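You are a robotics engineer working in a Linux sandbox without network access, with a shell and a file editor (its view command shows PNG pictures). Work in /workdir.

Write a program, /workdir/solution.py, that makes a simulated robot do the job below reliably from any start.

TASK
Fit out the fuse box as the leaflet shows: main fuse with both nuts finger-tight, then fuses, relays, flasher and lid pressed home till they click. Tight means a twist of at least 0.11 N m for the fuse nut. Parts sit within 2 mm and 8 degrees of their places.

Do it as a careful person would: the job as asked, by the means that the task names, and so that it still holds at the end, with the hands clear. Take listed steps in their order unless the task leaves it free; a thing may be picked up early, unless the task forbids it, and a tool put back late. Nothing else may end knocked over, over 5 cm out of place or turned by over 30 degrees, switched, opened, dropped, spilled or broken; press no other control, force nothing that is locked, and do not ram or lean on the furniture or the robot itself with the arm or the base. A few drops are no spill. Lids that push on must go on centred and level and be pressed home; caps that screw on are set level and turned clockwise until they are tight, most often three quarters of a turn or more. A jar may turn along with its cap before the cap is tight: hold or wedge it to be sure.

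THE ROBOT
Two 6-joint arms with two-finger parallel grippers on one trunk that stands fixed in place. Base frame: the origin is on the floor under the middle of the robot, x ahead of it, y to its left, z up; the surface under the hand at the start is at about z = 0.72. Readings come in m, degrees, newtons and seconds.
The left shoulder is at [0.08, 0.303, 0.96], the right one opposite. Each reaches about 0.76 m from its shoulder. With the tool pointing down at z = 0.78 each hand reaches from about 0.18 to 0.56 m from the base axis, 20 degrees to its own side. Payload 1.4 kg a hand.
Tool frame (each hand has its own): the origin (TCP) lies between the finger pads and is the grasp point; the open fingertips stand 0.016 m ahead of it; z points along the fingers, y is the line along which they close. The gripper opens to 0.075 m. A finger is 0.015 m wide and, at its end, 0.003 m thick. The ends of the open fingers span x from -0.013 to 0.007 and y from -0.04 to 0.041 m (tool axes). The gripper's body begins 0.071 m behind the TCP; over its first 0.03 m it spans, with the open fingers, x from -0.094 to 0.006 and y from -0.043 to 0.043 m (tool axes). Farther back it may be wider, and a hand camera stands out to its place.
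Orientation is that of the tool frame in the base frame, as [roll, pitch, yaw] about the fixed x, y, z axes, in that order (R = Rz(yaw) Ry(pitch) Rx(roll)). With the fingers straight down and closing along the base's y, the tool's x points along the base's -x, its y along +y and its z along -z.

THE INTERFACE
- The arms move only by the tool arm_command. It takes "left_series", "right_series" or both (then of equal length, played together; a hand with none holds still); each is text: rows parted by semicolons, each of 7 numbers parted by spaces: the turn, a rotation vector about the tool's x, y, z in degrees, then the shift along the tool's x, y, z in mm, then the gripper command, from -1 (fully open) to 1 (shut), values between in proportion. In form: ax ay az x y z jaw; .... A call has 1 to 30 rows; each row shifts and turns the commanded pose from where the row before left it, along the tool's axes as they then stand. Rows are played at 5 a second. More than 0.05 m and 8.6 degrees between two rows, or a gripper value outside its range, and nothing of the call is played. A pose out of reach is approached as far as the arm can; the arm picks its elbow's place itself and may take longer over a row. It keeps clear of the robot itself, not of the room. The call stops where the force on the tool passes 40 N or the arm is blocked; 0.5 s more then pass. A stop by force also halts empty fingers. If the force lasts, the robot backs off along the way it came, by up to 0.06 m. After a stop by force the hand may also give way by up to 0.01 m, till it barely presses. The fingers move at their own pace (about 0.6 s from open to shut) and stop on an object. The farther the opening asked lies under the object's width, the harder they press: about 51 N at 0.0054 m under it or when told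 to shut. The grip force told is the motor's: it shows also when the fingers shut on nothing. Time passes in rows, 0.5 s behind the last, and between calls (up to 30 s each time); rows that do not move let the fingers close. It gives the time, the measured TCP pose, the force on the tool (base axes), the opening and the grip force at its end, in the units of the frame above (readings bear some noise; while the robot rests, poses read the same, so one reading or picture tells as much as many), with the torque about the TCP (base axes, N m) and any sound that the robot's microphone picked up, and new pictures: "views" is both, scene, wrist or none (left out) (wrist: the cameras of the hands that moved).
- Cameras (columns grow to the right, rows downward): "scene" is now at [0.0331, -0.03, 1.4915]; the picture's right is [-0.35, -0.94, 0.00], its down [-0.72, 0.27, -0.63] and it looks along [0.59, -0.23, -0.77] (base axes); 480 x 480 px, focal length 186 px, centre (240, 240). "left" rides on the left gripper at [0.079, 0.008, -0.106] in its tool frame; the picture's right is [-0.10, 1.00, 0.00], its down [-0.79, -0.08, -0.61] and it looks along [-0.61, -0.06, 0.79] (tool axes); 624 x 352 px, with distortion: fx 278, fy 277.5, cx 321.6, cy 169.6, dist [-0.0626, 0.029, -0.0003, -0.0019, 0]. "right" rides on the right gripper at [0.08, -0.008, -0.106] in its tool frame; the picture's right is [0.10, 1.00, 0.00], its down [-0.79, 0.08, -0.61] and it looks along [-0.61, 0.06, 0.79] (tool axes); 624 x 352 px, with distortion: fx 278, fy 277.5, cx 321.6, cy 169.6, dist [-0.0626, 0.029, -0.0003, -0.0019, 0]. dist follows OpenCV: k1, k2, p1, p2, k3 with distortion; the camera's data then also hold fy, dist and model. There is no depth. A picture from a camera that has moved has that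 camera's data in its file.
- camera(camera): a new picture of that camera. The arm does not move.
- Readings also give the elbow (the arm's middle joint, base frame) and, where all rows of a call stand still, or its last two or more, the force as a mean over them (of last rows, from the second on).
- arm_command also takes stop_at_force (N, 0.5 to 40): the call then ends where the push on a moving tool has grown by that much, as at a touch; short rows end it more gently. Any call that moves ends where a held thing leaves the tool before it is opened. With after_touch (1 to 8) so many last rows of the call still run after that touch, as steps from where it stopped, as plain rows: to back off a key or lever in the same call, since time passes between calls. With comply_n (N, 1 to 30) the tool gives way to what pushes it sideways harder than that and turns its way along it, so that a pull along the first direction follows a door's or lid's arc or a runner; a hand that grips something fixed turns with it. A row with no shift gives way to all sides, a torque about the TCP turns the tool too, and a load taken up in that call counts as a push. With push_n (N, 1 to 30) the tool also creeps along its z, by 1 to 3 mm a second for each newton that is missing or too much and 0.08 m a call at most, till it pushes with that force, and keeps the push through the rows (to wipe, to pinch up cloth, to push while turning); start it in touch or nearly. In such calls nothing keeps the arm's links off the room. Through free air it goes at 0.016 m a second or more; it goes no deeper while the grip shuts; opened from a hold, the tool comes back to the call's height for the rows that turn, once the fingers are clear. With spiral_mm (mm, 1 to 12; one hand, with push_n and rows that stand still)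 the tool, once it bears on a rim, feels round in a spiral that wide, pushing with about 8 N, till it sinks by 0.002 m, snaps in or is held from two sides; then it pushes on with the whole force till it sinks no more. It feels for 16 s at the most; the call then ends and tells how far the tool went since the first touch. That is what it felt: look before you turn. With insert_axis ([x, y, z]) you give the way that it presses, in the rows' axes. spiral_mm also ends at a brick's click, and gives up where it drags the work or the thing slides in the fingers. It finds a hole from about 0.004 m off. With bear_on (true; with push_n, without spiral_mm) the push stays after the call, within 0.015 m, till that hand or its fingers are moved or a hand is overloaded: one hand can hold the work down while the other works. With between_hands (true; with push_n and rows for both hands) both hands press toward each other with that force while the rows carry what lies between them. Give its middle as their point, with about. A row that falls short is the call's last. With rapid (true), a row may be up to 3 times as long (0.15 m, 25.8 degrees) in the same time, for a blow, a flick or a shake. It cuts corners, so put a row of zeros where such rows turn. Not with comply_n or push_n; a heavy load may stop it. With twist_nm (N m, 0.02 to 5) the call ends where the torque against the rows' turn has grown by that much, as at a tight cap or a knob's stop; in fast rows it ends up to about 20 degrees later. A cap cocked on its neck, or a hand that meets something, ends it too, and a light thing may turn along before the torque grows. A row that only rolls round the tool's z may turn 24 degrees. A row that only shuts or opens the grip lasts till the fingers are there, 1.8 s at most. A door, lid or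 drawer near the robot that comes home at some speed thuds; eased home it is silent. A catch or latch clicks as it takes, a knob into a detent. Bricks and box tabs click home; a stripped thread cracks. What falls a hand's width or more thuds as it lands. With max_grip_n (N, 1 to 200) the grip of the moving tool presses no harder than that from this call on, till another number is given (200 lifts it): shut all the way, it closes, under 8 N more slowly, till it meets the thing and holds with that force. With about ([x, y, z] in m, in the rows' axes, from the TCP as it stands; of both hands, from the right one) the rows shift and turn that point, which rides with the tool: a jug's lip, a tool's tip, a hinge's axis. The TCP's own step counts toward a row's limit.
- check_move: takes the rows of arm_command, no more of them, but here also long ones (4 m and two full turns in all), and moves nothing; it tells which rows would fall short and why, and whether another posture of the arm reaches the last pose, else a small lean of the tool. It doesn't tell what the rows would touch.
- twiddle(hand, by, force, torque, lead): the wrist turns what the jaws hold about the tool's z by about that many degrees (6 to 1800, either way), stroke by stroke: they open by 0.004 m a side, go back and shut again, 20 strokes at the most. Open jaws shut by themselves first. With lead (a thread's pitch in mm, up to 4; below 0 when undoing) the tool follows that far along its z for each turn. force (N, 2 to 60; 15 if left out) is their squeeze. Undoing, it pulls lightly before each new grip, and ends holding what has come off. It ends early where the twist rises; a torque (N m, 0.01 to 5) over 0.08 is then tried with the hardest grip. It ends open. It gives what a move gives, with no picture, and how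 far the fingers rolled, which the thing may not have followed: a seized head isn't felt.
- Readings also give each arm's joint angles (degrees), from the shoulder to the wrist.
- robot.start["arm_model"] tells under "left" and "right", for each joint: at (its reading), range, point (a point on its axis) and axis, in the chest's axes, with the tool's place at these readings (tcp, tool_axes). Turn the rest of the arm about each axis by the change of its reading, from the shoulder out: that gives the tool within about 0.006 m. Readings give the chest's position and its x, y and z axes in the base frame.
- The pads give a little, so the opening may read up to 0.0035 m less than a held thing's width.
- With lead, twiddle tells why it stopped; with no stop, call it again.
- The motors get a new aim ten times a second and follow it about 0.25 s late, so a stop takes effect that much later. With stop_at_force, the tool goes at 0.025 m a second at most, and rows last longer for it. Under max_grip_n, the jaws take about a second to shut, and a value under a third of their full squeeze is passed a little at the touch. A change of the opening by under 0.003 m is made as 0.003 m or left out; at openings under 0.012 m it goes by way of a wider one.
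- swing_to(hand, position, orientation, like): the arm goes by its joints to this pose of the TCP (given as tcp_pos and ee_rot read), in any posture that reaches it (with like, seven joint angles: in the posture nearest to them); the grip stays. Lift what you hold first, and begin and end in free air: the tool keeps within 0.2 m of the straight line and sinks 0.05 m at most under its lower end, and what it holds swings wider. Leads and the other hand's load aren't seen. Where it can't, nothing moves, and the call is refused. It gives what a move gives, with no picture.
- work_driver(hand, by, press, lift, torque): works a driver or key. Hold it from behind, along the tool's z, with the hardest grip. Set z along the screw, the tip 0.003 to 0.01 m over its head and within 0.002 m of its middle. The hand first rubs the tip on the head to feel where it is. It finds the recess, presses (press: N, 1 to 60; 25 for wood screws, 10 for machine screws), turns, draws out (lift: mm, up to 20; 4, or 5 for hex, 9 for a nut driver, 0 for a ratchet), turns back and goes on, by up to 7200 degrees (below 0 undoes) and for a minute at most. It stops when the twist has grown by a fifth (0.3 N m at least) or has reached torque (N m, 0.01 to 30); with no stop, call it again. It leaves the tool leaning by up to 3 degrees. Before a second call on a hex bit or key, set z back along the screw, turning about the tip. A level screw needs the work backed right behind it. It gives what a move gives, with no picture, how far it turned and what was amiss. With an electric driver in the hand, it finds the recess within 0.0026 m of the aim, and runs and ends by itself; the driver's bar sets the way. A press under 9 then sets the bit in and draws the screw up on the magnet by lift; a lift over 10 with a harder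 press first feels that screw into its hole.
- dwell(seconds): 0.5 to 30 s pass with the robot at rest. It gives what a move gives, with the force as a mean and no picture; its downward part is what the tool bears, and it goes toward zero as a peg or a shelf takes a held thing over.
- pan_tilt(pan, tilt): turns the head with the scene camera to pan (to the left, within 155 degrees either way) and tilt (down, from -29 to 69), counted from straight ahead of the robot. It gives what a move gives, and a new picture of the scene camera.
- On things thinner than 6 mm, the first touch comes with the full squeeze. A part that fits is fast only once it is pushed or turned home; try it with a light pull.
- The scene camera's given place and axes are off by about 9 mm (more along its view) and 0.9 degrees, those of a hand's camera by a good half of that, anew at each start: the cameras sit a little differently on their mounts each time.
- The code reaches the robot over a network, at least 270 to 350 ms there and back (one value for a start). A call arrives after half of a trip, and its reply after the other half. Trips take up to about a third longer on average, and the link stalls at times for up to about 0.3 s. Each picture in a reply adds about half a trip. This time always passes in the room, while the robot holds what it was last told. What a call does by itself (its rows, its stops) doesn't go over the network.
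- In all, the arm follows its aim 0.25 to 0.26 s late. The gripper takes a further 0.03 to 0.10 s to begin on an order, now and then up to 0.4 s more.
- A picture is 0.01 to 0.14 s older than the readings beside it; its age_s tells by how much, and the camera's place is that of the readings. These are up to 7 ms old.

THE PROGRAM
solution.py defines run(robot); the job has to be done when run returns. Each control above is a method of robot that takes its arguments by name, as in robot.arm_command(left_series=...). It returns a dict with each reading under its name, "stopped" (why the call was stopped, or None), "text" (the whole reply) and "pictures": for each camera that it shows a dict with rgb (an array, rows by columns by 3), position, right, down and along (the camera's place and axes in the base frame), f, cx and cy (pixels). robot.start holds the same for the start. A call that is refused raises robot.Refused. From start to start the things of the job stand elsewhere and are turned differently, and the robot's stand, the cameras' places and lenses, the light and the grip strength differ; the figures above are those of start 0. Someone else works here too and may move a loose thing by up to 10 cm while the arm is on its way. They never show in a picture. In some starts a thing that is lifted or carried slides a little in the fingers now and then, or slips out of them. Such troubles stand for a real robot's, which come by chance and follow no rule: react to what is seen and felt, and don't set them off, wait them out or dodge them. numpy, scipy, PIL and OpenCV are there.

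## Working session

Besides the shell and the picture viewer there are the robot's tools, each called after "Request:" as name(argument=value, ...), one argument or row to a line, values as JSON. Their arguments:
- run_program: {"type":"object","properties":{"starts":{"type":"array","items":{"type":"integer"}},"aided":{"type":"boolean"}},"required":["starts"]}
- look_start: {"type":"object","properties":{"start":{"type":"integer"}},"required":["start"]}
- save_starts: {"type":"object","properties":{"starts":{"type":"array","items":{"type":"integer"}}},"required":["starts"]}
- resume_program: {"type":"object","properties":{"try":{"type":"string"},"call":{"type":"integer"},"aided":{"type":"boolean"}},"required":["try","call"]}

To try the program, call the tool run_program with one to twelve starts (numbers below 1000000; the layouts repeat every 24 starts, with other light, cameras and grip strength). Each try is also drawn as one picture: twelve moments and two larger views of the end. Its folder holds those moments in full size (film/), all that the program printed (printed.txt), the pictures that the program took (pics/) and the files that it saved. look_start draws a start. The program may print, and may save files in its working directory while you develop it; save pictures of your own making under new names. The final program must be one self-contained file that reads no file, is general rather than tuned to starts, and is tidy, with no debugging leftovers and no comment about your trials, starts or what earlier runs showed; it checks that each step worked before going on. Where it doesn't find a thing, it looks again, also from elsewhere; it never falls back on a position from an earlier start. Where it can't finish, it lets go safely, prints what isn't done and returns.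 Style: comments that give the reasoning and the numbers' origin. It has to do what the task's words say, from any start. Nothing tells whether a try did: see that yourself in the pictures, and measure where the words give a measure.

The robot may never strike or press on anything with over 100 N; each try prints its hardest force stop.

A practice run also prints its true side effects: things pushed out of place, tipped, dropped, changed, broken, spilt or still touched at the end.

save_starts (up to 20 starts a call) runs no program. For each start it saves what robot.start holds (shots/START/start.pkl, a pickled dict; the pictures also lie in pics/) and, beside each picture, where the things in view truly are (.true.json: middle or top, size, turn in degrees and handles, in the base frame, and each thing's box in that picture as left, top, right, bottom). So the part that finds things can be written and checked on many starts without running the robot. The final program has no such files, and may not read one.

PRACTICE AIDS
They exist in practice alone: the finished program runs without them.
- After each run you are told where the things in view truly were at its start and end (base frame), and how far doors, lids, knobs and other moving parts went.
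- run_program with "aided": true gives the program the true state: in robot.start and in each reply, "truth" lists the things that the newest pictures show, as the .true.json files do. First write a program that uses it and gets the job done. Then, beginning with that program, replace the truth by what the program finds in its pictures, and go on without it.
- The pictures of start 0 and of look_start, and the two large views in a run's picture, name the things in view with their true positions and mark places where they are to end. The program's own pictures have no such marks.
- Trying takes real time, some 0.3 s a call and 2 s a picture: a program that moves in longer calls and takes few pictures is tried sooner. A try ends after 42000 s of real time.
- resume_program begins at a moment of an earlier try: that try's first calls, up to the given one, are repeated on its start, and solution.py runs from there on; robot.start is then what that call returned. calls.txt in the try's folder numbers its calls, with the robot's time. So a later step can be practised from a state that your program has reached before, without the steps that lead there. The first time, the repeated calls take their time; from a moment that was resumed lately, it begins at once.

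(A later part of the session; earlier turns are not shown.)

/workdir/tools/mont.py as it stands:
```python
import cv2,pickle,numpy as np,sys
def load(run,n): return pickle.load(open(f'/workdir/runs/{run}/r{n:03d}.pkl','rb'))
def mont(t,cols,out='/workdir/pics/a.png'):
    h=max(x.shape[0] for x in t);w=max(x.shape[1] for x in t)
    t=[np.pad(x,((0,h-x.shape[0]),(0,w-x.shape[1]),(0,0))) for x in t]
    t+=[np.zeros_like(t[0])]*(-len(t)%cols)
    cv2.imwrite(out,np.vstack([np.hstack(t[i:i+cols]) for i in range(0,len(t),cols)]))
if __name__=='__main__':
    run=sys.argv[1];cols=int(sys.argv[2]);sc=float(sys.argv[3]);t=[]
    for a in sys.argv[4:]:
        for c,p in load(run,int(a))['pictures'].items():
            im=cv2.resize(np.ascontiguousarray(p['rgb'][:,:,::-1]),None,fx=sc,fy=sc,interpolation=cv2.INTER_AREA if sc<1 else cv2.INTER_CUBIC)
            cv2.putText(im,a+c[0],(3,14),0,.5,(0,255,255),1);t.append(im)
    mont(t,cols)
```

```bash
cd /workdir; cat src/s9_fit.py
```

```text
# ---------------------------------------------------------------- fitting

PROBES = 12
FORCES = (5.0, 12.0, 20.0, 27.0, 32.0)        # push fits go home at 5 to 25 N; the arm stops at 40
LID_TILT = 4 * DEG     # one corner can be right down while the others are still clear of the box
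NUT_GRIP = 40.0        # N; a nut's flats are 7.2 mm long, so its corners prise the fingers open at 0.29 N m
STROKES = 60           # six turns in the shortest strokes, and some to spare


def say(trouble):
    import traceback; return log('TROUBLE', trouble, '' if isinstance(trouble, Trouble) else traceback.format_exc())  #DBG
    print("Trouble: %s." % trouble)


def next_probe(missed):
    """The likeliest place of a slot, given the places where the part did not go in.  The aim is good
    to about 1.3 mm, and a slot takes a part from about 1 mm off."""
    cells = grid(*[np.arange(-5, 5.1, 0.25) * MM] * 2)
    belief = (1 + ((cells / MM / (3.0, 2.0, 1.0)) ** 2).sum(-1)) ** -3        # the fingers centre it along y
    for place in missed:
        belief *= 1 - 0.9 * np.exp(-(((cells - place)[..., :2] / MM) ** 4).sum(-1))
    return cells.reshape(-1, 3)[cv2.blur(belief, (7, 7)).argmax()]


class Fitter(Handler):
    def offset(self, hand, seat):
        """How far the held part's foot is from its place, by the box's marks."""
        view, foot = self.look(hand), hand.load.kind.foot
        hand.check_load()
        P = inv(self.box_in(view)) @ view.tool @ hand.grip
        log('at', (apply(P, foot) - apply(seat, foot)) / MM, rotvec(P[:3, :3] @ seat[:3, :3].T) / DEG, hand.force, hand.heard); shot(view, [(hand.load.kind.shape, view.tool @ hand.grip)], 'at')  #DBG
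        return apply(P, foot) - apply(seat, foot)

    def set_down(self, hand, seat, aim, margin):
        """Steers the held part by the box's marks to `margin` above the box, `aim` off its seat, and
        lowers it until it touches.  Returns where it has got to."""
        kind = hand.load.kind
        foot = apply(hand.grip, kind.foot)
        way, above = hand.lever(foot)[1], pose(aim + kind.entry * UP) @ seat @ inv(hand.grip)
        hand.go(shift(z=margin + 2 * MM) @ hand.box @ above, learn=False)
        hand.rebase()
        more = hand.settle(lambda view: pose(way / way[2] * margin) @ self.box_in(view) @ above, foot, margin / 5, weight=0.35)
        hand.dip(1.3 * margin + more, 2.0)
        return self.offset(hand, seat)

    def gauge(self, hand, height):
        """The held part stands on the box, and so should be at its height of entry.  One camera cannot tell
        how far along its line of sight the part is, so that is where most of the error lies.  Returns the correction."""
        ray, up = unit(hand.grip[:3, 3] - hand.eye[:3, 3]), hand.tool()[2, :3]
        ray = ray * (ray @ up) + 0.12 * up        # the other errors are about a third as large
        ray *= np.clip(hand.load.kind.entry - height, -5 * MM, 5 * MM) / (ray @ up)
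        hand.grip[:3, 3] += ray
        log('gauge %.1f' % ((hand.load.kind.entry - height) / MM), hand.grip[:3, 3] / MM)  #DBG
        return (inv(hand.box) @ hand.tool())[:3, :3] @ ray

    def push_in(self, hand, seat, height):
        """Presses the held part down for as long as it gives way.  Returns whether it went home, and its height."""
        kind = hand.load.kind
        loose, rest = kind.name in ("main", "nut"), THREAD * (kind.name == "nut")
        for force in (3.0, 3.0, 5.0, 5.0, 8.0) if loose else FORCES:
            if force > (3 if loose else 12) and height > kind.entry - 1.2 * MM:        # it has not found its slot
                break
            hand.press(shift(z=-np.clip(height - rest, 0, 3 * MM)) @ hand.tool(), apply(hand.grip, kind.foot), -force * UP)
            log('pressed', force, hand.force)  #DBG
            hand.ease()
            height = self.offset(hand, seat)[2]
            if height < rest + 1.5 * MM if loose else hand.clicked():
                return True, height
        return loose and height < rest + 0.35 * (kind.entry - rest), height

    def insert(self, hand, seat):
        """Feels for the held part's slot and presses it home, or sets it on its studs."""
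        part, kind = hand.load, hand.load.kind
        if not kind.flat:        # a handover leaves some 2 mm of doubt: set it down beside its slot first
            self.gauge(hand, self.set_down(hand, seat, -3.7 * MM * Y, 4.5 * MM)[2])
        missed, drift = [], np.zeros(3)
        for probe in range(1, PROBES + 1):
            aim = next_probe(missed) - drift
            landed = self.set_down(hand, seat, aim, 2 * MM)
            home, height = self.push_in(hand, seat, landed[2])
            if home:
                return hand.set_opening(hand.opening + RELEASE)
            if height < 0.3 * kind.entry:
                raise Trouble("the %s did not click" % part.name)
            drift += ((landed - aim) * (1, 1, 0) - drift) / (probe + 1)
            correction = self.gauge(hand, height)
            missed = [place + correction for place in missed + [landed]]
            if probe % 4 == 0:
                before = hand.grip[:3, 3].copy()
                self.hover(hand, seat)
                missed *= bool(np.linalg.norm(hand.grip[:3, 3] - before) < 1.5 * MM)
        raise Trouble("the %s did not go in" % part.name)

    def hook(self, hand, seat, corner):
        """Lowers one corner of the tilted lid beside the box's raised top, draws it against that, and lays
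        the lid level.  Returns its height."""
        pivot, inward = np.r_[BOX_HALF, 0] * corner, unit(self.box[:3, :3] @ -corner)
        tilted = pose(pivot, rot(unit(np.cross(UP, corner)) * LID_TILT)) @ pose(-pivot) @ seat @ inv(hand.grip)
        above, rim = pose((4 * corner + 9 * UP) * MM) @ tilted, apply(inv(tilted), pivot)
        hand.go(shift(z=0.012) @ hand.tool(), learn=False)
        hand.go(hand.box @ above)
        hand.rebase()
        hand.settle(lambda view: self.box_in(view) @ above, rim, 1 * MM, weight=0.5)
        hand.press(shift(z=-9 * MM) @ hand.tool(), rim, -1.0 * UP)
        self.offset(hand, seat)  #DBG
        hand.press(hand.box @ tilted, rim, 4.0 * inward - 1.0 * UP, onward=True)
        self.offset(hand, seat)  #DBG
        hand.press(hand.box @ seat @ inv(hand.grip), apply(hand.grip, hand.load.kind.foot), 5.0 * inward - 5.0 * UP, onward=True)
        self.offset(hand, seat)  #DBG
        hand.ease()
        return self.offset(hand, seat)[2]

    def cover(self, hand, seat):
        """The lid fits round the box's top more closely than the arm can aim, so the top has to guide it."""
        self.gauge(hand, self.set_down(hand, seat, 3 * MM * Y, 4.5 * MM)[2])
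        for corner in np.array([(-1, 1, 0), (1, -1, 0), (-1, -1, 0), (1, 1, 0)] * 2):
            home, height = self.push_in(hand, seat, self.hook(hand, seat, corner))
            if home or height < 0.5 * hand.load.kind.entry:
                width, T = hand.opening, hand.tool()
                hand.set_opening(width + 2 * RELEASE)
                for force in FORCES:        # the grip may have held it askew: the fingertips press beside the handle
                    if not hand.clicked():
                        hand.press(shift(z=-4 * MM) @ T, (0, 0, TIP), -force * UP)
                        log('pressed', force, hand.force, (hand.tool() - T)[:3, 3] / MM, hand.heard)  #DBG
                        hand.ease()
                if hand.clicked():
                    return
                hand.go(shift(z=2 * MM) @ T, learn=False)
                hand.settle(T, within=1 * MM)
                if not self.shut(hand, width + 1 * MM):
                    break
        raise Trouble("the lid did not click")

    def hover(self, hand, seat):
        T = shift(z=hand.load.kind.hover) @ self.box @ seat @ inv(hand.grip)
        if np.linalg.norm((T - hand.tool())[:2, 3]) < 0.01:
            hand.go(T, learn=False)
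        self.in_hand(hand, T)

    def place(self, hand):
        """Takes the held part to its seat and fits it."""
        part, kind = hand.load, hand.load.kind
        seat = self.seating(hand, part, inv(hand.grip), hand.opening)[1]
        if seat is None:
            raise Trouble("the %s is badly held" % part.name)
        self.hover(hand, seat)
        hand.box, hand.heard = self.box, ""
        checkpoint(self, 'above ' + part.name)  #DBG
        (self.cover if kind.name == "lid" else self.insert)(hand, seat)
        hand.load, part.T, part.fitted = None, self.box @ shift(z=THREAD * (kind.name == "nut")) @ seat, True
        self.withdraw(hand, 0.03)
        shot(hand.view(), [(kind.shape, part.T)], 'done')  #DBG

    def turn_nut(self, hand, path, step):
        """Grips the nut at the first pose and turns it to the last, `step` poses at a time.  Returns the
        poses passed, and whether it held still.  The wrist lags by a degree for 0.17 N m, and by up to
        0.9 degrees from its own friction."""
        hand.settle(shift(z=0.6 * NUT_LIFT) @ path[0], within=1.5 * MM)
        hand.settle(lambda view: self.box_in(view) @ inv(self.box) @ path[0], within=0.9 * MM)
        hand.jaw = 1.0
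        hand.play([hand.command] * 4, max_grip_n=NUT_GRIP)
        least, clockwise = hand.opening, np.sign(hand.solve(path[-1])[5] - hand.q[5])
        for k in range(1, len(path), step):
            postures = [hand.solve(T) for T in path[k:k + step]]
            try:
                if not 10.5 * MM < hand.opening < 15.5 * MM:
                    raise Trouble("the fingers are off the nut")
                hand.follow(postures, learn=False, push=2.0)
            except Trouble:
                log('  OFF the nut', k * 5, hand.opening, hand.stop)  #DBG
                return path[:k], False
            least, lag = min(least, hand.opening), (postures[-1][5] - hand.q[5]) * clockwise
            log('  turn', k * 5, '%.4f' % hand.opening, '%.2f' % (lag / DEG), hand.force, hand.moment[2], hand.heard)  #DBG
            if lag > (0.7 if hand.opening > least + 0.6 * MM else 1.6) * DEG:
                return path[:k + step], True
        return path, False

    def screw(self, part):
        """Runs a nut down its stud, stroke by stroke, until it has twice in a row withstood the fingers."""
        hand, held = self.fitting_grips(part)[0][1], 0
        hand.box = self.box
        hand.set_opening(NUT_OPENING)
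        for _ in range(STROKES):
            height = max(0.0, THREAD - PITCH * part.turned / (2 * np.pi))
            part.T, low = self.box @ shift(z=height) @ part.seat, height < 1 * MM
            path = self.stroke(hand, part, height)
            if held == 2 or path is None or part.turned > 11 * 2 * np.pi:
                break
            log('stroke %.0f' % (part.turned / DEG), len(path) * 5 - 5, hand.solve(path[0]) / DEG, hand.solve(path[-1]) / DEG)  #DBG
            self.travel(hand, hand.solve(shift(z=NUT_LIFT) @ path[0]))
            path, stuck = self.turn_nut(hand, path, 2 if low else 12)
            sixths = 0 if stuck and low else round((len(path) - 1) / 12)
            held = 0 if sixths else held + stuck
            part.turned += sixths * 60 * DEG
            hand.set_opening(NUT_OPENING)
            hand.follow([hand.solve(shift(z=NUT_LIFT) @ T) for T in [path[-1], *path[:0:-3], path[0]]])
        hand.play([hand.command], max_grip_n=200)
        self.withdraw(hand, 0.02)
        if held < 2:
            raise Trouble("the %s does not tighten" % part.name)

    def recover(self):
        """After a mishap: hands clear, and what they hold back on the bench."""
        for hand in self.hands:
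            hand.play([hand.q.copy()], max_grip_n=200)
            if hand.load is not None:
                hand.load.T = hand.tool() @ hand.grip
            if not hand.holding():
                if hand.load is not None:
                    hand.load.T[2, 3], hand.load = self.bench, None
                hand.set_opening(hand.opening + RELEASE * (hand.jaw == 1))
        for hand in sorted(self.hands, key=lambda hand: hand.load is not None):
            if self.room(hand, hand.tool())[0] < 0.015:
                self.withdraw(hand)
            elif np.linalg.norm((hand.tool() - self.other(hand).tool())[:3, 3]) < 0.06:
                self.back_away(hand)
        for hand in self.hands:
            if hand.load is not None:
                self.put_down(hand, self.fitting_grips(hand.load))

    def persist(self, step, part, tries):
        """Takes a step with a part; after a mishap it looks for the part and tries anew."""
        for attempt in range(tries):
            try:
                if attempt or any(hand.load for hand in self.hands):
                    self.recover()
                if not part.fitted and (attempt or part.T is None):
                    self.search_again(part)
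                if part.T is None:
                    print("The %s was not found." % part.name)
                    break
                return step(part)
            except (Trouble, self.robot.Refused, ValueError, IndexError) as trouble:
                say(trouble)
                checkpoint(self, 'trouble')  #DBG
        self.clear_hands()

    def clear_hands(self):
        for _ in range(3):
            try:
                self.recover()
                for hand in sorted(self.hands, key=lambda hand: -abs(hand.tool()[1, 3])):
                    self.park(hand)
                return
            except (Trouble, self.robot.Refused) as trouble:
                say(trouble)

    def gather(self, part):
        """Moves a part nearer now if the ones that are fitted before it would stand in the way."""
        for limit in (AWKWARD, AWKWARD, np.inf):
            later = copy.copy(self)
            later.parts = [copy.copy(other) for other in self.parts[:self.parts.index(part)]] + self.parts[self.parts.index(part):]
            for other in later.parts[:self.parts.index(part)]:
                other.T = self.box @ other.seat
            if apply(inv(self.box), part.T[:3, 3])[0] < 0 or any(option[0] < AWKWARD for option in later.fetches(part)):
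                return
            self.improve(part, self.fitting_grips(part), limit)

    def fit(self, part):
        if not part.fitted:
            self.place(self.bring(part))
        if part.kind.name == "nut":
            self.screw(part)
        part.done = True
        log('RESULT', part.name); checkpoint(self, 'done ' + part.name)  #DBG

    def prepare(self):
        for hand in self.hands:
            self.park(hand)
        self.find_box()
        for hand in self.nearest_first(self.box[:3, 3]):
            self.study_box(hand, (38, 135), 10)
            self.study_box(hand, (23, 30), 4)        # some errors show only when the arm is stretched
        self.block = self.box @ BLOCK_PLACE
        checkpoint(self, 'calibrated')  #DBG
        self.search(self.parts)
        checkpoint(self, 'found')  #DBG

    def fit_all(self):
        """Follows the leaflet.  Nuts go only onto the main fuse, and the lid only onto a finished box."""
        main, lid = self.parts[0], self.parts[-1]
        for part in self.parts[1:-1]:
            if part.T is not None and not part.fitted:
                self.persist(self.gather, part, 2)
        checkpoint(self, 'gathered')  #DBG
        for part in 2 * self.parts:
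            before = self.parts[:-1] if part is lid else [main] * (part.kind.name == "nut")
            if not part.done and all(other.done for other in before):
                self.persist(self.fit, part, 5)


def run(robot):
    fitter = Fitter(robot)
    try:
        fitter.prepare()
        fitter.fit_all()
    except (Trouble, robot.Refused) as trouble:
        say(trouble)
    if fitter.box is not None:
        fitter.clear_hands()
    missing = [part.name for part in fitter.parts if not part.done]
    print("Not done: " + ", ".join(missing) if missing else "The fuse box is fitted out.")
```

```bash
cd /workdir; cat src/s3k_kinds.py; cat src/s1h_shape.py
```

```text
# ---------------------------------------------------------------- the parts
# A part's frame has its origin in the middle of its body; when it is fitted, its axes are the box's,
# and its head points up.  Sizes were measured with the hand cameras.

X, Y, Z = np.eye(3)
# The flat of a finger near its tip, in the tool frame.
PAD = np.array([(x, 0, 16 - s) for s in np.arange(0, 26, 0.5) for x in np.arange(6, -7.1 - 1.1 * s, -0.5)]) * MM


class Grip:
    """A way to hold a part: closing along `across` from the side `up`, with the tool leaning by `lean`.

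    The fingers reach `depth` under the part's face.  They are centred on it, or else they leave
    `out` of its head free for the other hand.  `G` is the tool's pose in the part's frame.
    """

    def __init__(self, kind, up, across, lean, depth, out=None):
        if kind.name == "main" and abs(across[1]) > 0.5:
            depth = min(depth, 9 * MM)                                      # clear of the holes in its tabs
        self.touch = depth > np.ptp(kind.body.corners @ up) - 0.5 * MM      # the fingertips go down to the bench
        self.up, self.lean, self.depth, self.out = up, lean, depth, out
        corners = kind.shape.corners if abs(across[2]) > 0.5 else kind.body.corners
        low, high = (corners @ across).min(), (corners @ across).max()
        self.width = high - low
        R = rot((0, -lean, 0))
        pad = PAD @ R.T
        sunk = depth - pad[:, 2].max()
        touching = pad[pad[:, 2] + sunk > 0, 0]
        along = -max(touching.mean(), touching.max() - 12.5 * MM) if out is None else kind.half[2] - out - touching.max()
        face = pose(up * (kind.body.corners @ up).max() + across * (low + high) / 2, np.array([np.cross(up, across), across, -up]).T)
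        self.G = face @ pose((along, 0, sunk), R)
        self.cost = abs(lean) / (30 * DEG) + 3 * (1 - depth / kind.deepest(up)) + 0.7 * abs(across[2])


class Kind:
    """A sort of part.

    ups    directions that can point up when it lies, one of each set that looks alike
    depth  how far below its head the fingers hold it when they fit it (mm)
    entry  how far above its seat it first meets the box (mm)
    turns  how many turns about its z fit its seat
    """

    def __init__(self, name, solids, ups, depth, entry, turns=2):
        self.name, self.shape, self.ups = name, Shape(solids, name == "flasher"), np.array(ups, float)
        self.body, self.colour = solids[0], solids[0].colour
        self.opaque = Shape(solids[:1], False) if name == "lid" else self.shape
        self.half = self.body.corners.max(0)
        self.thinnest = 2 * self.half.min() - 3.5 * MM        # the least opening of fingers that hold it: the pads give
        self.depth, self.entry = depth * MM, entry * MM
        self.hover = 42 * MM if name == "lid" else self.entry + 12 * MM        # the lid has to clear the relays
        self.foot = self.shape.low * Z
        self.turns = np.array([turn(z=2 * np.pi * k / turns) for k in range(turns)])
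        self.flat = name in ("nut", "main", "lid")        # fitted as it lies; the others lie on their side

    def resting(self, up, x, y, yaw, level):
        """Poses on a level surface; `yaw` is the heading of the head, or else of the part's x."""
        ahead = X if abs(up[2]) > 0.5 else unit(Z - up[2] * up)
        R = Rotation.from_rotvec(np.multiply.outer(yaw, UP)).as_matrix() @ np.array([ahead, np.cross(up, ahead), up])
        corners = self.body.corners if self.name == "blade" else self.shape.corners
        return poses(np.stack(np.broadcast_arrays(x, y, level - (corners @ up).min()), -1), R)

    def up(self, T):
        """The direction of the part that points up at the pose T."""
        if self.name == "flasher" and abs(T[2, 2]) < 0.7:
            return unit(T[2, :3] * (1, 1, 0))
        normals = self.body.planes[:, :3]
        return normals[(normals @ T[2, :3]).argmax()].round(6)

    def acrosses(self, up):
        """The directions along which the fingers can close, coming from `up`."""
        if abs(up[2]) < 0.5:
            lines = [np.cross(Z, up), Z]
        elif self.name == "nut":
            lines = [rot((0, 0, k * 60 * DEG)) @ Y for k in range(3)]
        else:
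            lines = [Y, X]
        if self.name == "main" and up[2] < 0.5:        # its tabs are in the way
            lines = lines[1:]
        return [sign * line for line in lines for sign in (1, -1)]

    def deepest(self, up):
        """How deep the fingers go for a part that lies on the bench."""
        height = np.ptp(self.shape.corners @ up)
        return self.depth if up[2] > 0.5 else height if height < 8 * MM else min(height - 2 * MM, 21 * MM)

    def top_grips(self):
        """Grips for fitting it."""
        return [Grip(self, Z, across, lean * DEG, self.depth) for across in self.acrosses(Z) for lean in (0, 10, 20, 30, 40, 48, -15, -30)]

    def offering_grips(self, up):
        """Grips that leave its head free for the other hand."""
        out = min(self.depth + 2.5 * MM, 1.22 * self.half[2])
        if up[2] < -0.5:
            return [Grip(self, up, Y, -30 * DEG, 2 * self.half[2] - out)]        # the hands cannot face each other squarely
        return [Grip(self, up, np.cross(Z, up), lean * DEG, self.deepest(up), out) for lean in (0, -15, -30, 12)]

    def prying_grips(self):
        """Grips by its ends, right down to what it is plugged into."""
        return [Grip(self, Z, across, 0.0, 2 * self.half[2]) for across in (X, -X)]

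    def any_grips(self, up):
        """Grips for moving it."""
        return [Grip(self, up, across, lean * DEG, self.deepest(up) * share)
                for across in self.acrosses(up) for lean in (0, 15, 30, 40, 50, -20, -37) for share in (1.0, 0.7)]


def centred(size, colour, at=(0, 0, 0)):
    return brick(np.array(at) - np.array(size) / 2, np.array(at) + np.array(size) / 2, colour)


def blade(colour):
    pins = [centred((5.2, 0.7, 6.5), "neutral", (x, 0, -9.4)) for x in (-4.65, 4.65)]
    return Kind("blade", [centred((19.1, 5.1, 12.3), colour)] + pins, [Y, X, Z], 7, 6.5)


def cartridge(colour):
    return Kind("cartridge", [centred((12, 14, 22), colour)], [X, Y, Z], 6, 12.5)


def relay(colour):
    pins = [centred((0.8, 6.3, 11), "warm", (8.4, 0, -18))]
    pins += [centred((6.3, 0.8, 11), "warm", (x, y, -18)) for x, y in ((0, 8.4), (0, -8.4), (-8.0, 0))]
    return Kind("relay", [centred((28, 28, 25), colour)] + pins, [-Y, -Z, Z], 11, 11, turns=1)


KINDS = {**{colour + " blade": blade(colour) for colour in ("red", "blue", "yellow", "green", "warm")},
         **{colour + " cartridge": cartridge(colour) for colour in ("pink", "green")},
         **{colour + " relay": relay(colour) for colour in ("neutral", "blue")},
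         "flasher": Kind("flasher", [prism(14, -10, 13, "neutral"), prism(14, -13, -10, "black")]
                         + [centred((6.3, 0.8, 11), "warm", (0, y, -18.5)) for y in (-5, 5)], [Y, -Z, Z], 11, 11),
         "nut": Kind("nut", [prism(7.5, -5, 5, "neutral", 6)], [Z, Y], 10, 14.2, turns=24),
         "main": Kind("main", [centred((18, 26, 12), "neutral")] + [centred((16, 21, 1.5), "warm", (0, y, -5.25)) for y in (-23.5, 23.5)],
                      [Z, -Z, X], 12, 16),
         "lid": Kind("lid", [centred((14.5, 50, 14), "dark"), brick((-71, -98.5, -52), (71, 98.5, -7), None)], [Z], 11.5, 5.5)}


class Part:
    """One part of the job.  `seat` is its pose in the box frame when it is fitted."""

    def __init__(self, name, kind, x, y, z, black=None):
        self.name, self.kind, self.seat = name, KINDS[kind], shift(x * MM, y * MM, z * MM)
        self.black = black      # what tells it from a grey or black part of like shape
        self.T = self.source = None        # where it was last seen, and where it was last lifted from
        self.turned = 0.0       # how far a nut has been screwed on
        self.fitted = self.done = self.doubted = False


def parts_list():
    """The parts in the order of the leaflet."""
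    blades = [("10 A", "red"), ("15 A", "blue"), ("20 A", "yellow"), ("10 A", "red"),
              ("30 A", "green"), ("15 A", "blue"), ("5 A", "warm"), ("20 A", "yellow")]
    return [Part("main fuse", "main", 0.5, -43, 9.3), Part("left nut", "nut", 0.5, -18, 9.8), Part("right nut", "nut", 0.5, -68, 9.8),
            Part("30 A cartridge", "pink cartridge", 0.6, 74, -1.5), Part("40 A cartridge", "green cartridge", 0.6, 36, -1.5),
            Part("horn relay", "neutral relay", 43.5, 70.1, 12.5, True), Part("fan relay", "blue relay", 43.5, 23.1, 12.5),
            Part("pump relay", "neutral relay", 43.5, -23.9, 12.5, False), Part("flasher", "flasher", 43.5, -70, 13, False),
            *[Part("%s fuse of slot %d" % (rating, k + 1), colour + " blade", -43.4, 70 - 20 * k, 6.15)
              for k, (rating, colour) in enumerate(blades)],
            Part("lid", "lid", 0, 0, 46.5)]


# ---------------------------------------------------------------- shapes

class Solid:
    """A convex body of one colour, given by its corners in mm."""

    def __init__(self, corners, colour):
        self.corners, self.colour = np.array(corners, float) * MM, colour
        hull = ConvexHull(self.corners)
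        self.planes, self.triangles = hull.equations, self.corners[hull.simplices]
        self.edges = [(*self.corners[np.delete(hull.simplices[i], k)], self.planes[i, :3], self.planes[j, :3])
                      for i, neighbours in enumerate(hull.neighbors) for k, j in enumerate(neighbours)
                      if i < j and self.planes[i, :3] @ self.planes[j, :3] < 0.9999]

    def contains(self, points):
        return (points @ self.planes[:, :3].T + self.planes[:, 3]).max(-1) < 0

    def hides(self, points, eye):
        """Whether the body lies between the points and the eye."""
        height = points @ self.planes[:, :3].T + self.planes[:, 3] + 0.1 * MM
        slope = (eye - points) @ self.planes[:, :3].T + 1e-12
        s = -height / slope
        return np.where(slope < 0, s, 0).max(-1).clip(0) < np.where(slope > 0, s, 1).min(-1).clip(None, 1)


def brick(low, high, colour):
    return Solid(cuboid(low, high), colour)


def prism(radius, low, high, colour, sides=20, at=(0, 0)):
    angles = np.arange(sides) * 2 * np.pi / sides
    return Solid([(at[0] + radius * np.cos(a), at[1] + radius * np.sin(a), z) for a in angles for z in (low, high)], colour)


class Shape:
    """Convex bodies that make up a thing, with evenly spread points on its skin and its edges."""

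    def __init__(self, solids, shiny):
        self.solids, self.shiny = solids, shiny
        self.corners = np.vstack([solid.corners for solid in solids])
        self.low, self.high = self.corners.min(0), self.corners.max(0)

    def outside(self, points, own):
        return ~np.any([np.zeros(len(points), bool)] + [solid.contains(points) for solid in self.solids if solid is not own], 0)

    def skin(self):
        """For each colour: points, normals times the area that each stands for."""
        groups = {}
        for solid in [solid for solid in self.solids if solid.colour]:
            a, b, c = solid.triangles.transpose(1, 0, 2)
            areas = np.linalg.norm(np.cross(b - a, c - a), axis=1) / 2
            count = int(np.clip(areas.sum() / (2.2 * MM) ** 2, 16, 300))
            share = (np.arange(count) + 0.5) / count * areas.sum()
            face = np.searchsorted(np.cumsum(areas), share)
            s = np.sqrt((np.cumsum(areas)[face] - share) / areas[face])[:, None]
            t = (np.arange(count) * 0.618034 % 1)[:, None]        # the golden ratio spreads them evenly
            points, normals = (a[face] + s * ((b - a)[face] + t * (c - b)[face])), solid.planes[face, :3]
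            keep = self.outside(points + 0.1 * MM * normals, solid)
            groups.setdefault(solid.colour, []).append(np.hstack([points, normals * areas.sum() / count])[keep])
        return {colour: np.hsplit(np.vstack(rows).astype(np.float32), 2) for colour, rows in groups.items()}

    def edges(self):
        """Points 1.5 mm apart: place, direction, and the normals of the two faces that meet there."""
        rows = []
        for solid in self.solids:
            for a, b, n, m in solid.edges:
                count = max(1, int(np.linalg.norm(b - a) / (1.5 * MM)))
                points = np.linspace(a, b, count + 2)[1:-1]
                keep = self.outside(points + 0.1 * MM * n, solid) & self.outside(points + 0.1 * MM * m, solid)
                rows += [(p, unit(b - a), n, m) for p in points[keep]]
        return np.array(rows).transpose(1, 0, 2)
```

```bash
cd /workdir; cat src/s5_room.py; cat tools/off.py; cat tools/ed
```

```text
# ---------------------------------------------------------------- moving about the bench

PLATE = brick((-100, -520, 820), (150, 520, 905), None)      # the part of the robot that carries the arms
GUARDS = [brick((-100, -520, 795), (x, 520, z), None) for x, z in ((178, 852), (138, 930))]      # the controller keeps the hands out


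def bounds(body, T):
    """A body at the pose T as an obstacle: the pose of its middle and its half size."""
    low, high = body.corners.min(0), body.corners.max(0)
    return T @ pose((low + high) / 2), (high - low) / 2


def clearances(T, points, radii, solids):
    """For each of the poses T, the least room between the points that ride on it and the solids."""
    room = np.full(len(T), 0.05, np.float32)
    world = points @ T[:, :3, :3].transpose(0, 2, 1).astype(np.float32) + T[:, None, :3, 3].astype(np.float32)
    low, high = world.min((0, 1), initial=9) - 0.1, world.max((0, 1), initial=-9) + 0.1
    for S, half in solids:
        extent = np.abs(S[:3, :3]) @ half
        if (S[:3, 3] + extent < low).any() or (S[:3, 3] - extent > high).any():
            continue
        outside = np.abs((world - S[:3, 3].astype(np.float32)) @ S[:3, :3].astype(np.float32)) - half.astype(np.float32)
        inside = np.minimum(np.maximum(np.maximum(outside[..., 0], outside[..., 1]), outside[..., 2]), 0)
        np.maximum(outside, 0, out=outside)
        room = np.minimum(room, (np.sqrt(np.einsum("npd,npd->np", outside, outside)) + inside - radii).min(1))
    return room


def lowest(T, points, radii):
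    """The least height of the points at the poses T.  5 mm of each radius are only for things that could slip between them."""
    return (T[..., 2, :3] @ points.T + T[..., 2, 3:] - (radii - 5 * MM).clip(0)).min(-1)


class Room:
    """What is known of the bench, and the moves that keep clear of it."""

    def __init__(self, robot):
        self.robot = robot
        self.hands = [Hand(robot, "left"), Hand(robot, "right")]
        self.bench = 0.72           # as the task gives it, until the pictures tell it better
        self.box = self.block = self.leaflet = None
        self.parts = parts_list()

    def nearest_first(self, point):
        return sorted(self.hands, key=lambda hand: np.linalg.norm(hand.shoulder - point))

    def other(self, hand):
        return self.hands[hand is self.hands[0]]

    def bodies(self, without=()):
        """The known things, each as a convex body and its pose."""
        if self.leaflet is None:        # until the bench is known, keep high and in front
            bodies = [(brick((235, -400, -30), (500, 600, 300), None), self.box), (brick((-600, -900, -30), (600, 900, 35), None), self.box)]
        else:                           # another leaflet stands left of ours
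            bodies = [(body, self.box) for body in [CASE, LEDGE, FLANGES, NEIGHBOUR] + BOLTS + POSTS]
            bodies += [(BLOCK, self.block), (LEAFLET, self.leaflet), (LEAFLET, self.leaflet @ shift(0.0, 0.74))]
        bodies += [(body, self.box) for body in WALLS]
        held = [hand.load for hand in self.hands]
        bodies += [(body, part.T) for part in self.parts if part.T is not None and part not in [*without, *held] for body in part.kind.shape.solids]
        return bodies + [(body, np.eye(4)) for body in GUARDS]

    def solids(self, without=()):
        return [bounds(body, T) for body, T in self.bodies(without)]

    def room(self, hand, T, opening=None, without=(), floor=True):
        """Clearance of the gripper, and of what it holds, at each of the poses T."""
        points, radii = gripper_points(round(hand.opening if opening is None else opening, 3))
        if hand.load is not None and hand.load not in without:
            skin = apply(hand.grip, hand.load.kind.shape.edges[0, ::3]).astype(np.float32)
            points, radii = np.vstack([points, skin]), np.r_[radii, np.zeros(len(skin), np.float32)]
        T = np.reshape(T, (-1, 4, 4))
        room = clearances(T, points, radii, self.solids(without))
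        return np.minimum(room, lowest(T, points, radii) - self.bench) if floor else room

    def first_clear(self, hand, T, cost, needed, elbow=BENT, **options):
        """The postures for the poses T that are in reach and clear of things, cheapest first."""
        q = hand.postures(T, elbow)
        fine = np.flatnonzero(~np.isnan(q[:, 0]))
        fine = fine[np.argsort(cost(q)[fine])]
        for first in range(0, len(fine), 16):
            some = fine[first:first + 16]
            yield from q[some[self.room(hand, T[some], **options) > needed]]

    def route(self, hand, goal, start=None):
        """A joint path to the posture `goal` that keeps 20 mm from everything where it can."""
        start = hand.q if start is None else start
        ends = hand.tool([start, goal])
        needed = min(20 * MM, self.room(hand, ends).min()) - 2 * MM
        best = None
        for rise in (0.0, 0.03, 0.06, 0.1, 0.15):
            stops = [start]
            for T in ends:
                up = max(0.0, ends[:, 2, 3].min() + rise - T[2, 3])
                # a stretched arm can rise only by drawing in, one under the plate only by reaching out
                above = poses(T[:3, 3] + up * (UP + np.outer((0, -0.4, -1, 1), unit((T[:3, 3] - hand.shoulder) * (1, 1, 0)))), T[:3, :3])
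                q = hand.postures(above, STRETCHED, DEG)
                fine = ~np.isnan(q[:, 0])
                if up > 0 and fine.any():
                    stops.append(q[fine][np.minimum(self.room(hand, above[fine]), needed).argmax()])
            path = [q for a, b in zip(stops, stops[1:] + [goal]) for q in hand.arc(b, a)]
            halves = [(a + b) / 2 for a, b in zip([start] + path, path)]
            room = self.room(hand, hand.tool(path + halves)).min()
            if best is None or room > best[0]:
                best = room, path
            if room > needed:
                break
        if best[0] < min(needed, 4 * MM):
            raise Trouble("no clear way for the %s arm" % hand.side)
        return best[1]

    def travel(self, hand, goal, alone=True):
        if alone:
            self.park(self.other(hand))
        path = [hand.q.copy()] + self.route(hand, goal)
        try:
            hand.follow(path[1:])
        except Trouble:        # something is in the way: back off from it
            reached = int(np.linalg.norm(path - hand.q, axis=1).argmin())
            hand.follow(path[reached::-1][:4], learn=False)
            raise
        hand.rebase()

    def park(self, hand):
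        """Out to the side, where the hand is in the way of neither the other one nor the head."""
        side = np.sign(hand.shoulder[1])
        goal = hand.solve(pose((0.25, side * 0.36, self.bench + 0.23), attitudes(-side * 15 * DEG)))
        if np.abs(goal - hand.q).max() > 4 * DEG:
            hand.follow(hand.arc(goal) if self.box is None else self.route(hand, goal))

    def view_poses(self, hand, target, distance, lean, roll, side=0.0, off=20 * DEG):
        """Tool poses that show `target` from `distance`, `off` away from the fingers' direction."""
        R = attitudes(heading(target - hand.shoulder), lean, roll, side)
        sight = R @ [-np.sin(off), 0, np.cos(off)]
        return poses(target - sight * distance[:, None] - R @ hand.eye[:3, 3], R), sight

    def view_posture(self, hand, target, near, needed=25 * MM, way=-UP):
        """A posture that shows `target` from about the distance `near`, looking along `way`; or None."""
        distance, lean, roll, side = combinations(near * np.array([1, 1.15, 1.3, 1.5, 1.8]), np.arange(-30, 56, 5) * DEG,
                                                  np.arange(-90, 91, 30) * DEG, np.array([-15, 0, 15]) * DEG)
        T, sight = self.view_poses(hand, target, distance, lean, roll, side)
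        cost = np.log(distance / np.clip(sight @ way, 0.05, 1) ** 2) + 0.05 * np.abs(roll) + 0.2 * np.abs(side)
        return next(self.first_clear(hand, T, lambda q: cost + 0.1 * np.abs(q[:, 5] - hand.q[5]), needed), None)

    def look(self, hand):
        hand.play([hand.command], views="wrist")       # the arm creeps on for a moment after a move
        return hand.view(hand.reply["pictures"][hand.side])

    def picture(self, hand, posture):
        """A view from a posture.  If the arm stops short, the view is as good for being known."""
        with contextlib.suppress(Trouble):
            self.travel(hand, posture)
        if np.abs(posture - hand.q).max() > 3 * DEG: log('PICTURE short', hand.stop, (posture - hand.q) / DEG)  #DBG
        return self.look(hand)

    def pictures(self, targets, near):
        """Views of points, each given with the way to look along it.  One hand does its share first."""
        views = []
        for hand in sorted(self.hands, key=lambda hand: abs(hand.tool()[1, 3])):
            own = [(point, way) for point, way in targets if self.nearest_first(point)[0] is hand]
            while own:
                point, way = own.pop(int(np.argmin([np.linalg.norm(point - hand.tool()[:3, 3]) for point, _ in own])))
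                posture = self.view_posture(hand, point, near, way=way)
                if posture is not None:
                    views.append(self.picture(hand, posture))
        return views

    # -- finding the box, and calibrating the arms on it

    def scene(self, pan=0.0, tilt=55.0):
        view = View(self.robot.pan_tilt(pan=pan, tilt=tilt)["pictures"]["scene"])
        keep_view(view)  #DBG
        return view

    def sight(self, hand, view):
        """Measures the box's marks in a picture, for the calibration."""
        seen = sight_box(view, self.box, loose=True) if len(hand.sightings) > 3 else None
        if seen is None:
            seen = sight_box(view, search_marks(view, self.box), loose=True)
        if seen is not None:
            view.rgb = view.free = None
            hand.sightings.append(view)
        return seen

    def find_box(self):
        for pan in (0.0, -20.0, 20.0):
            for box in box_candidates(self.scene(pan), self.bench):
                self.box = box
                hand = self.nearest_first(box[:3, 3])[0]
                posture = self.view_posture(hand, box[:3, 3], 0.28, 48 * MM)
                seen = None if posture is None else self.sight(hand, self.picture(hand, posture))
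                if seen is not None:
                    self.box = calibrate([hand], box, self.bench)
                    return
                self.park(hand)
        raise Trouble("the fuse box was not found")

    def study_box(self, hand, bends, count):
        """Looks at the box from postures that differ as much as they can with the elbow within `bends`."""
        if not hand.sightings:
            self.sight(hand, self.picture(hand, self.view_posture(hand, self.box[:3, 3], 0.28, 48 * MM)))
            self.box = calibrate([hand], self.box, self.bench)
        ranges = np.array([(-45, 45), (5, 80), bends, (-30, 82), (35, 145), (-110, 110)]) * DEG
        ranges[0] += hand.zeros[0] + hand.signs[0] * heading(self.box[:3, 3] - hand.shoulder)
        q = np.random.default_rng(0).uniform(*ranges.T, (20000, 6)).clip(*(hand.limits + np.array([6, -6]) * DEG).T)
        cameras = hand.tool(q) @ hand.eye
        rays = self.box[:3, 3] - cameras[:, :3, 3]
        (x, y, z), far = np.einsum("ni,nij->jn", rays, cameras[:, :3, :3]), np.linalg.norm(rays, axis=1)
        off = np.hypot(x / 0.55, (y + 0.1 * z) / 0.27) / z.clip(1e-3)        # from the part of the picture above the fingers
        cost = np.max([off, np.abs(far - 0.25) / 0.1, (1 + rays[:, 2] / far) / 0.38], 0)
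        q = q[np.argsort(cost)[:min(25 * count, (cost < 1.6).sum())]]
        q, chosen = q[self.room(hand, hand.tool(q)) > 45 * MM], [view.q for view in hand.sightings]
        for _ in range(min(count, len(q))):
            chosen.append(q[np.linalg.norm((q[:, None] - chosen) * (2, 1, 1, 1, 1, 0.5), axis=2).min(1).argmax()])
        chosen = chosen[len(hand.sightings):]
        while chosen:
            posture = chosen.pop(int(np.argmin([np.linalg.norm(q - hand.q) for q in chosen])))
            if self.sight(hand, self.picture(hand, posture)) is not None and len(hand.sightings) in (2, 4, 7):
                calibrate([hand], self.box, self.bench)
        self.box = calibrate(self.hands, self.box, self.bench)
import sys,glob,pickle,re,time;sys.path[:0]=['/workdir/dev','/workdir/tools']
from sol import *
import sol
from mont import mont
def RUN(r): return sorted(glob.glob('/workdir/runs/'+r+('' if 'start' in r else '_*')))[-1]
def state(run,name,k=0): return sol.restore(None,sorted(glob.glob(RUN(run)+'/cp/*%s*.pkl'%name))[k])
def views(r,run,ns):
    V=[]
    for n in ns:
        v=load_view(RUN(run),n)
        if v.side=='scene': continue
        v.hand=r.hands[v.side=='right'];V.append(v)
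    return V
def survey_of(run):
    """state after calibration and the first survey's views"""
    if run.startswith('017'):
        import smos
        V,box,H=smos.survey_views(RUN(run))
        class Rb: start=pickle.load(open(RUN(run)+'/start.pkl','rb'))
        r=Fitter(Rb); r.hands=[H['left'],H['right']]; r.box=box; r.block=box@BLOCK_PLACE
        for v in V: v.free=v.free.copy()
        return r,V
    L=open(RUN(run)+'/log.txt').read().splitlines(); k=[i for i,l in enumerate(L) if 'checkpoint calibrated' in l][0]
    a=int(L[k].split()[1]); b=int([l for l in L[k:] if ' cand ' in l][0].split()[1])
    r=state(run,'calibrated'); r.parts=parts_list(); return r,views(r,run,range(a+1,b+1))[:27]
ALL=['017_start%d'%s for s in (9,16,20,23)]+['031_start%d'%s for s in (4,13,15,22)]+['044_start%d'%s for s in (24,25,26,27,29,31,34,35,36,38,42,43)]
def found(run):
    r,V=survey_of(run); r.leaflet,T=pickle.load(open('/workdir/dev/found%s.pkl'%run.split('start')[-1],'rb'))
    for p,t in zip(r.parts,T): p.T=t
    return r,V
#!/bin/bash
# python from stdin with sub()/cut(), then build
cd /workdir; (echo "import sys;sys.path.insert(0,'tools');from sub import *"; cat) | python3 - && tools/build "$@"
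```

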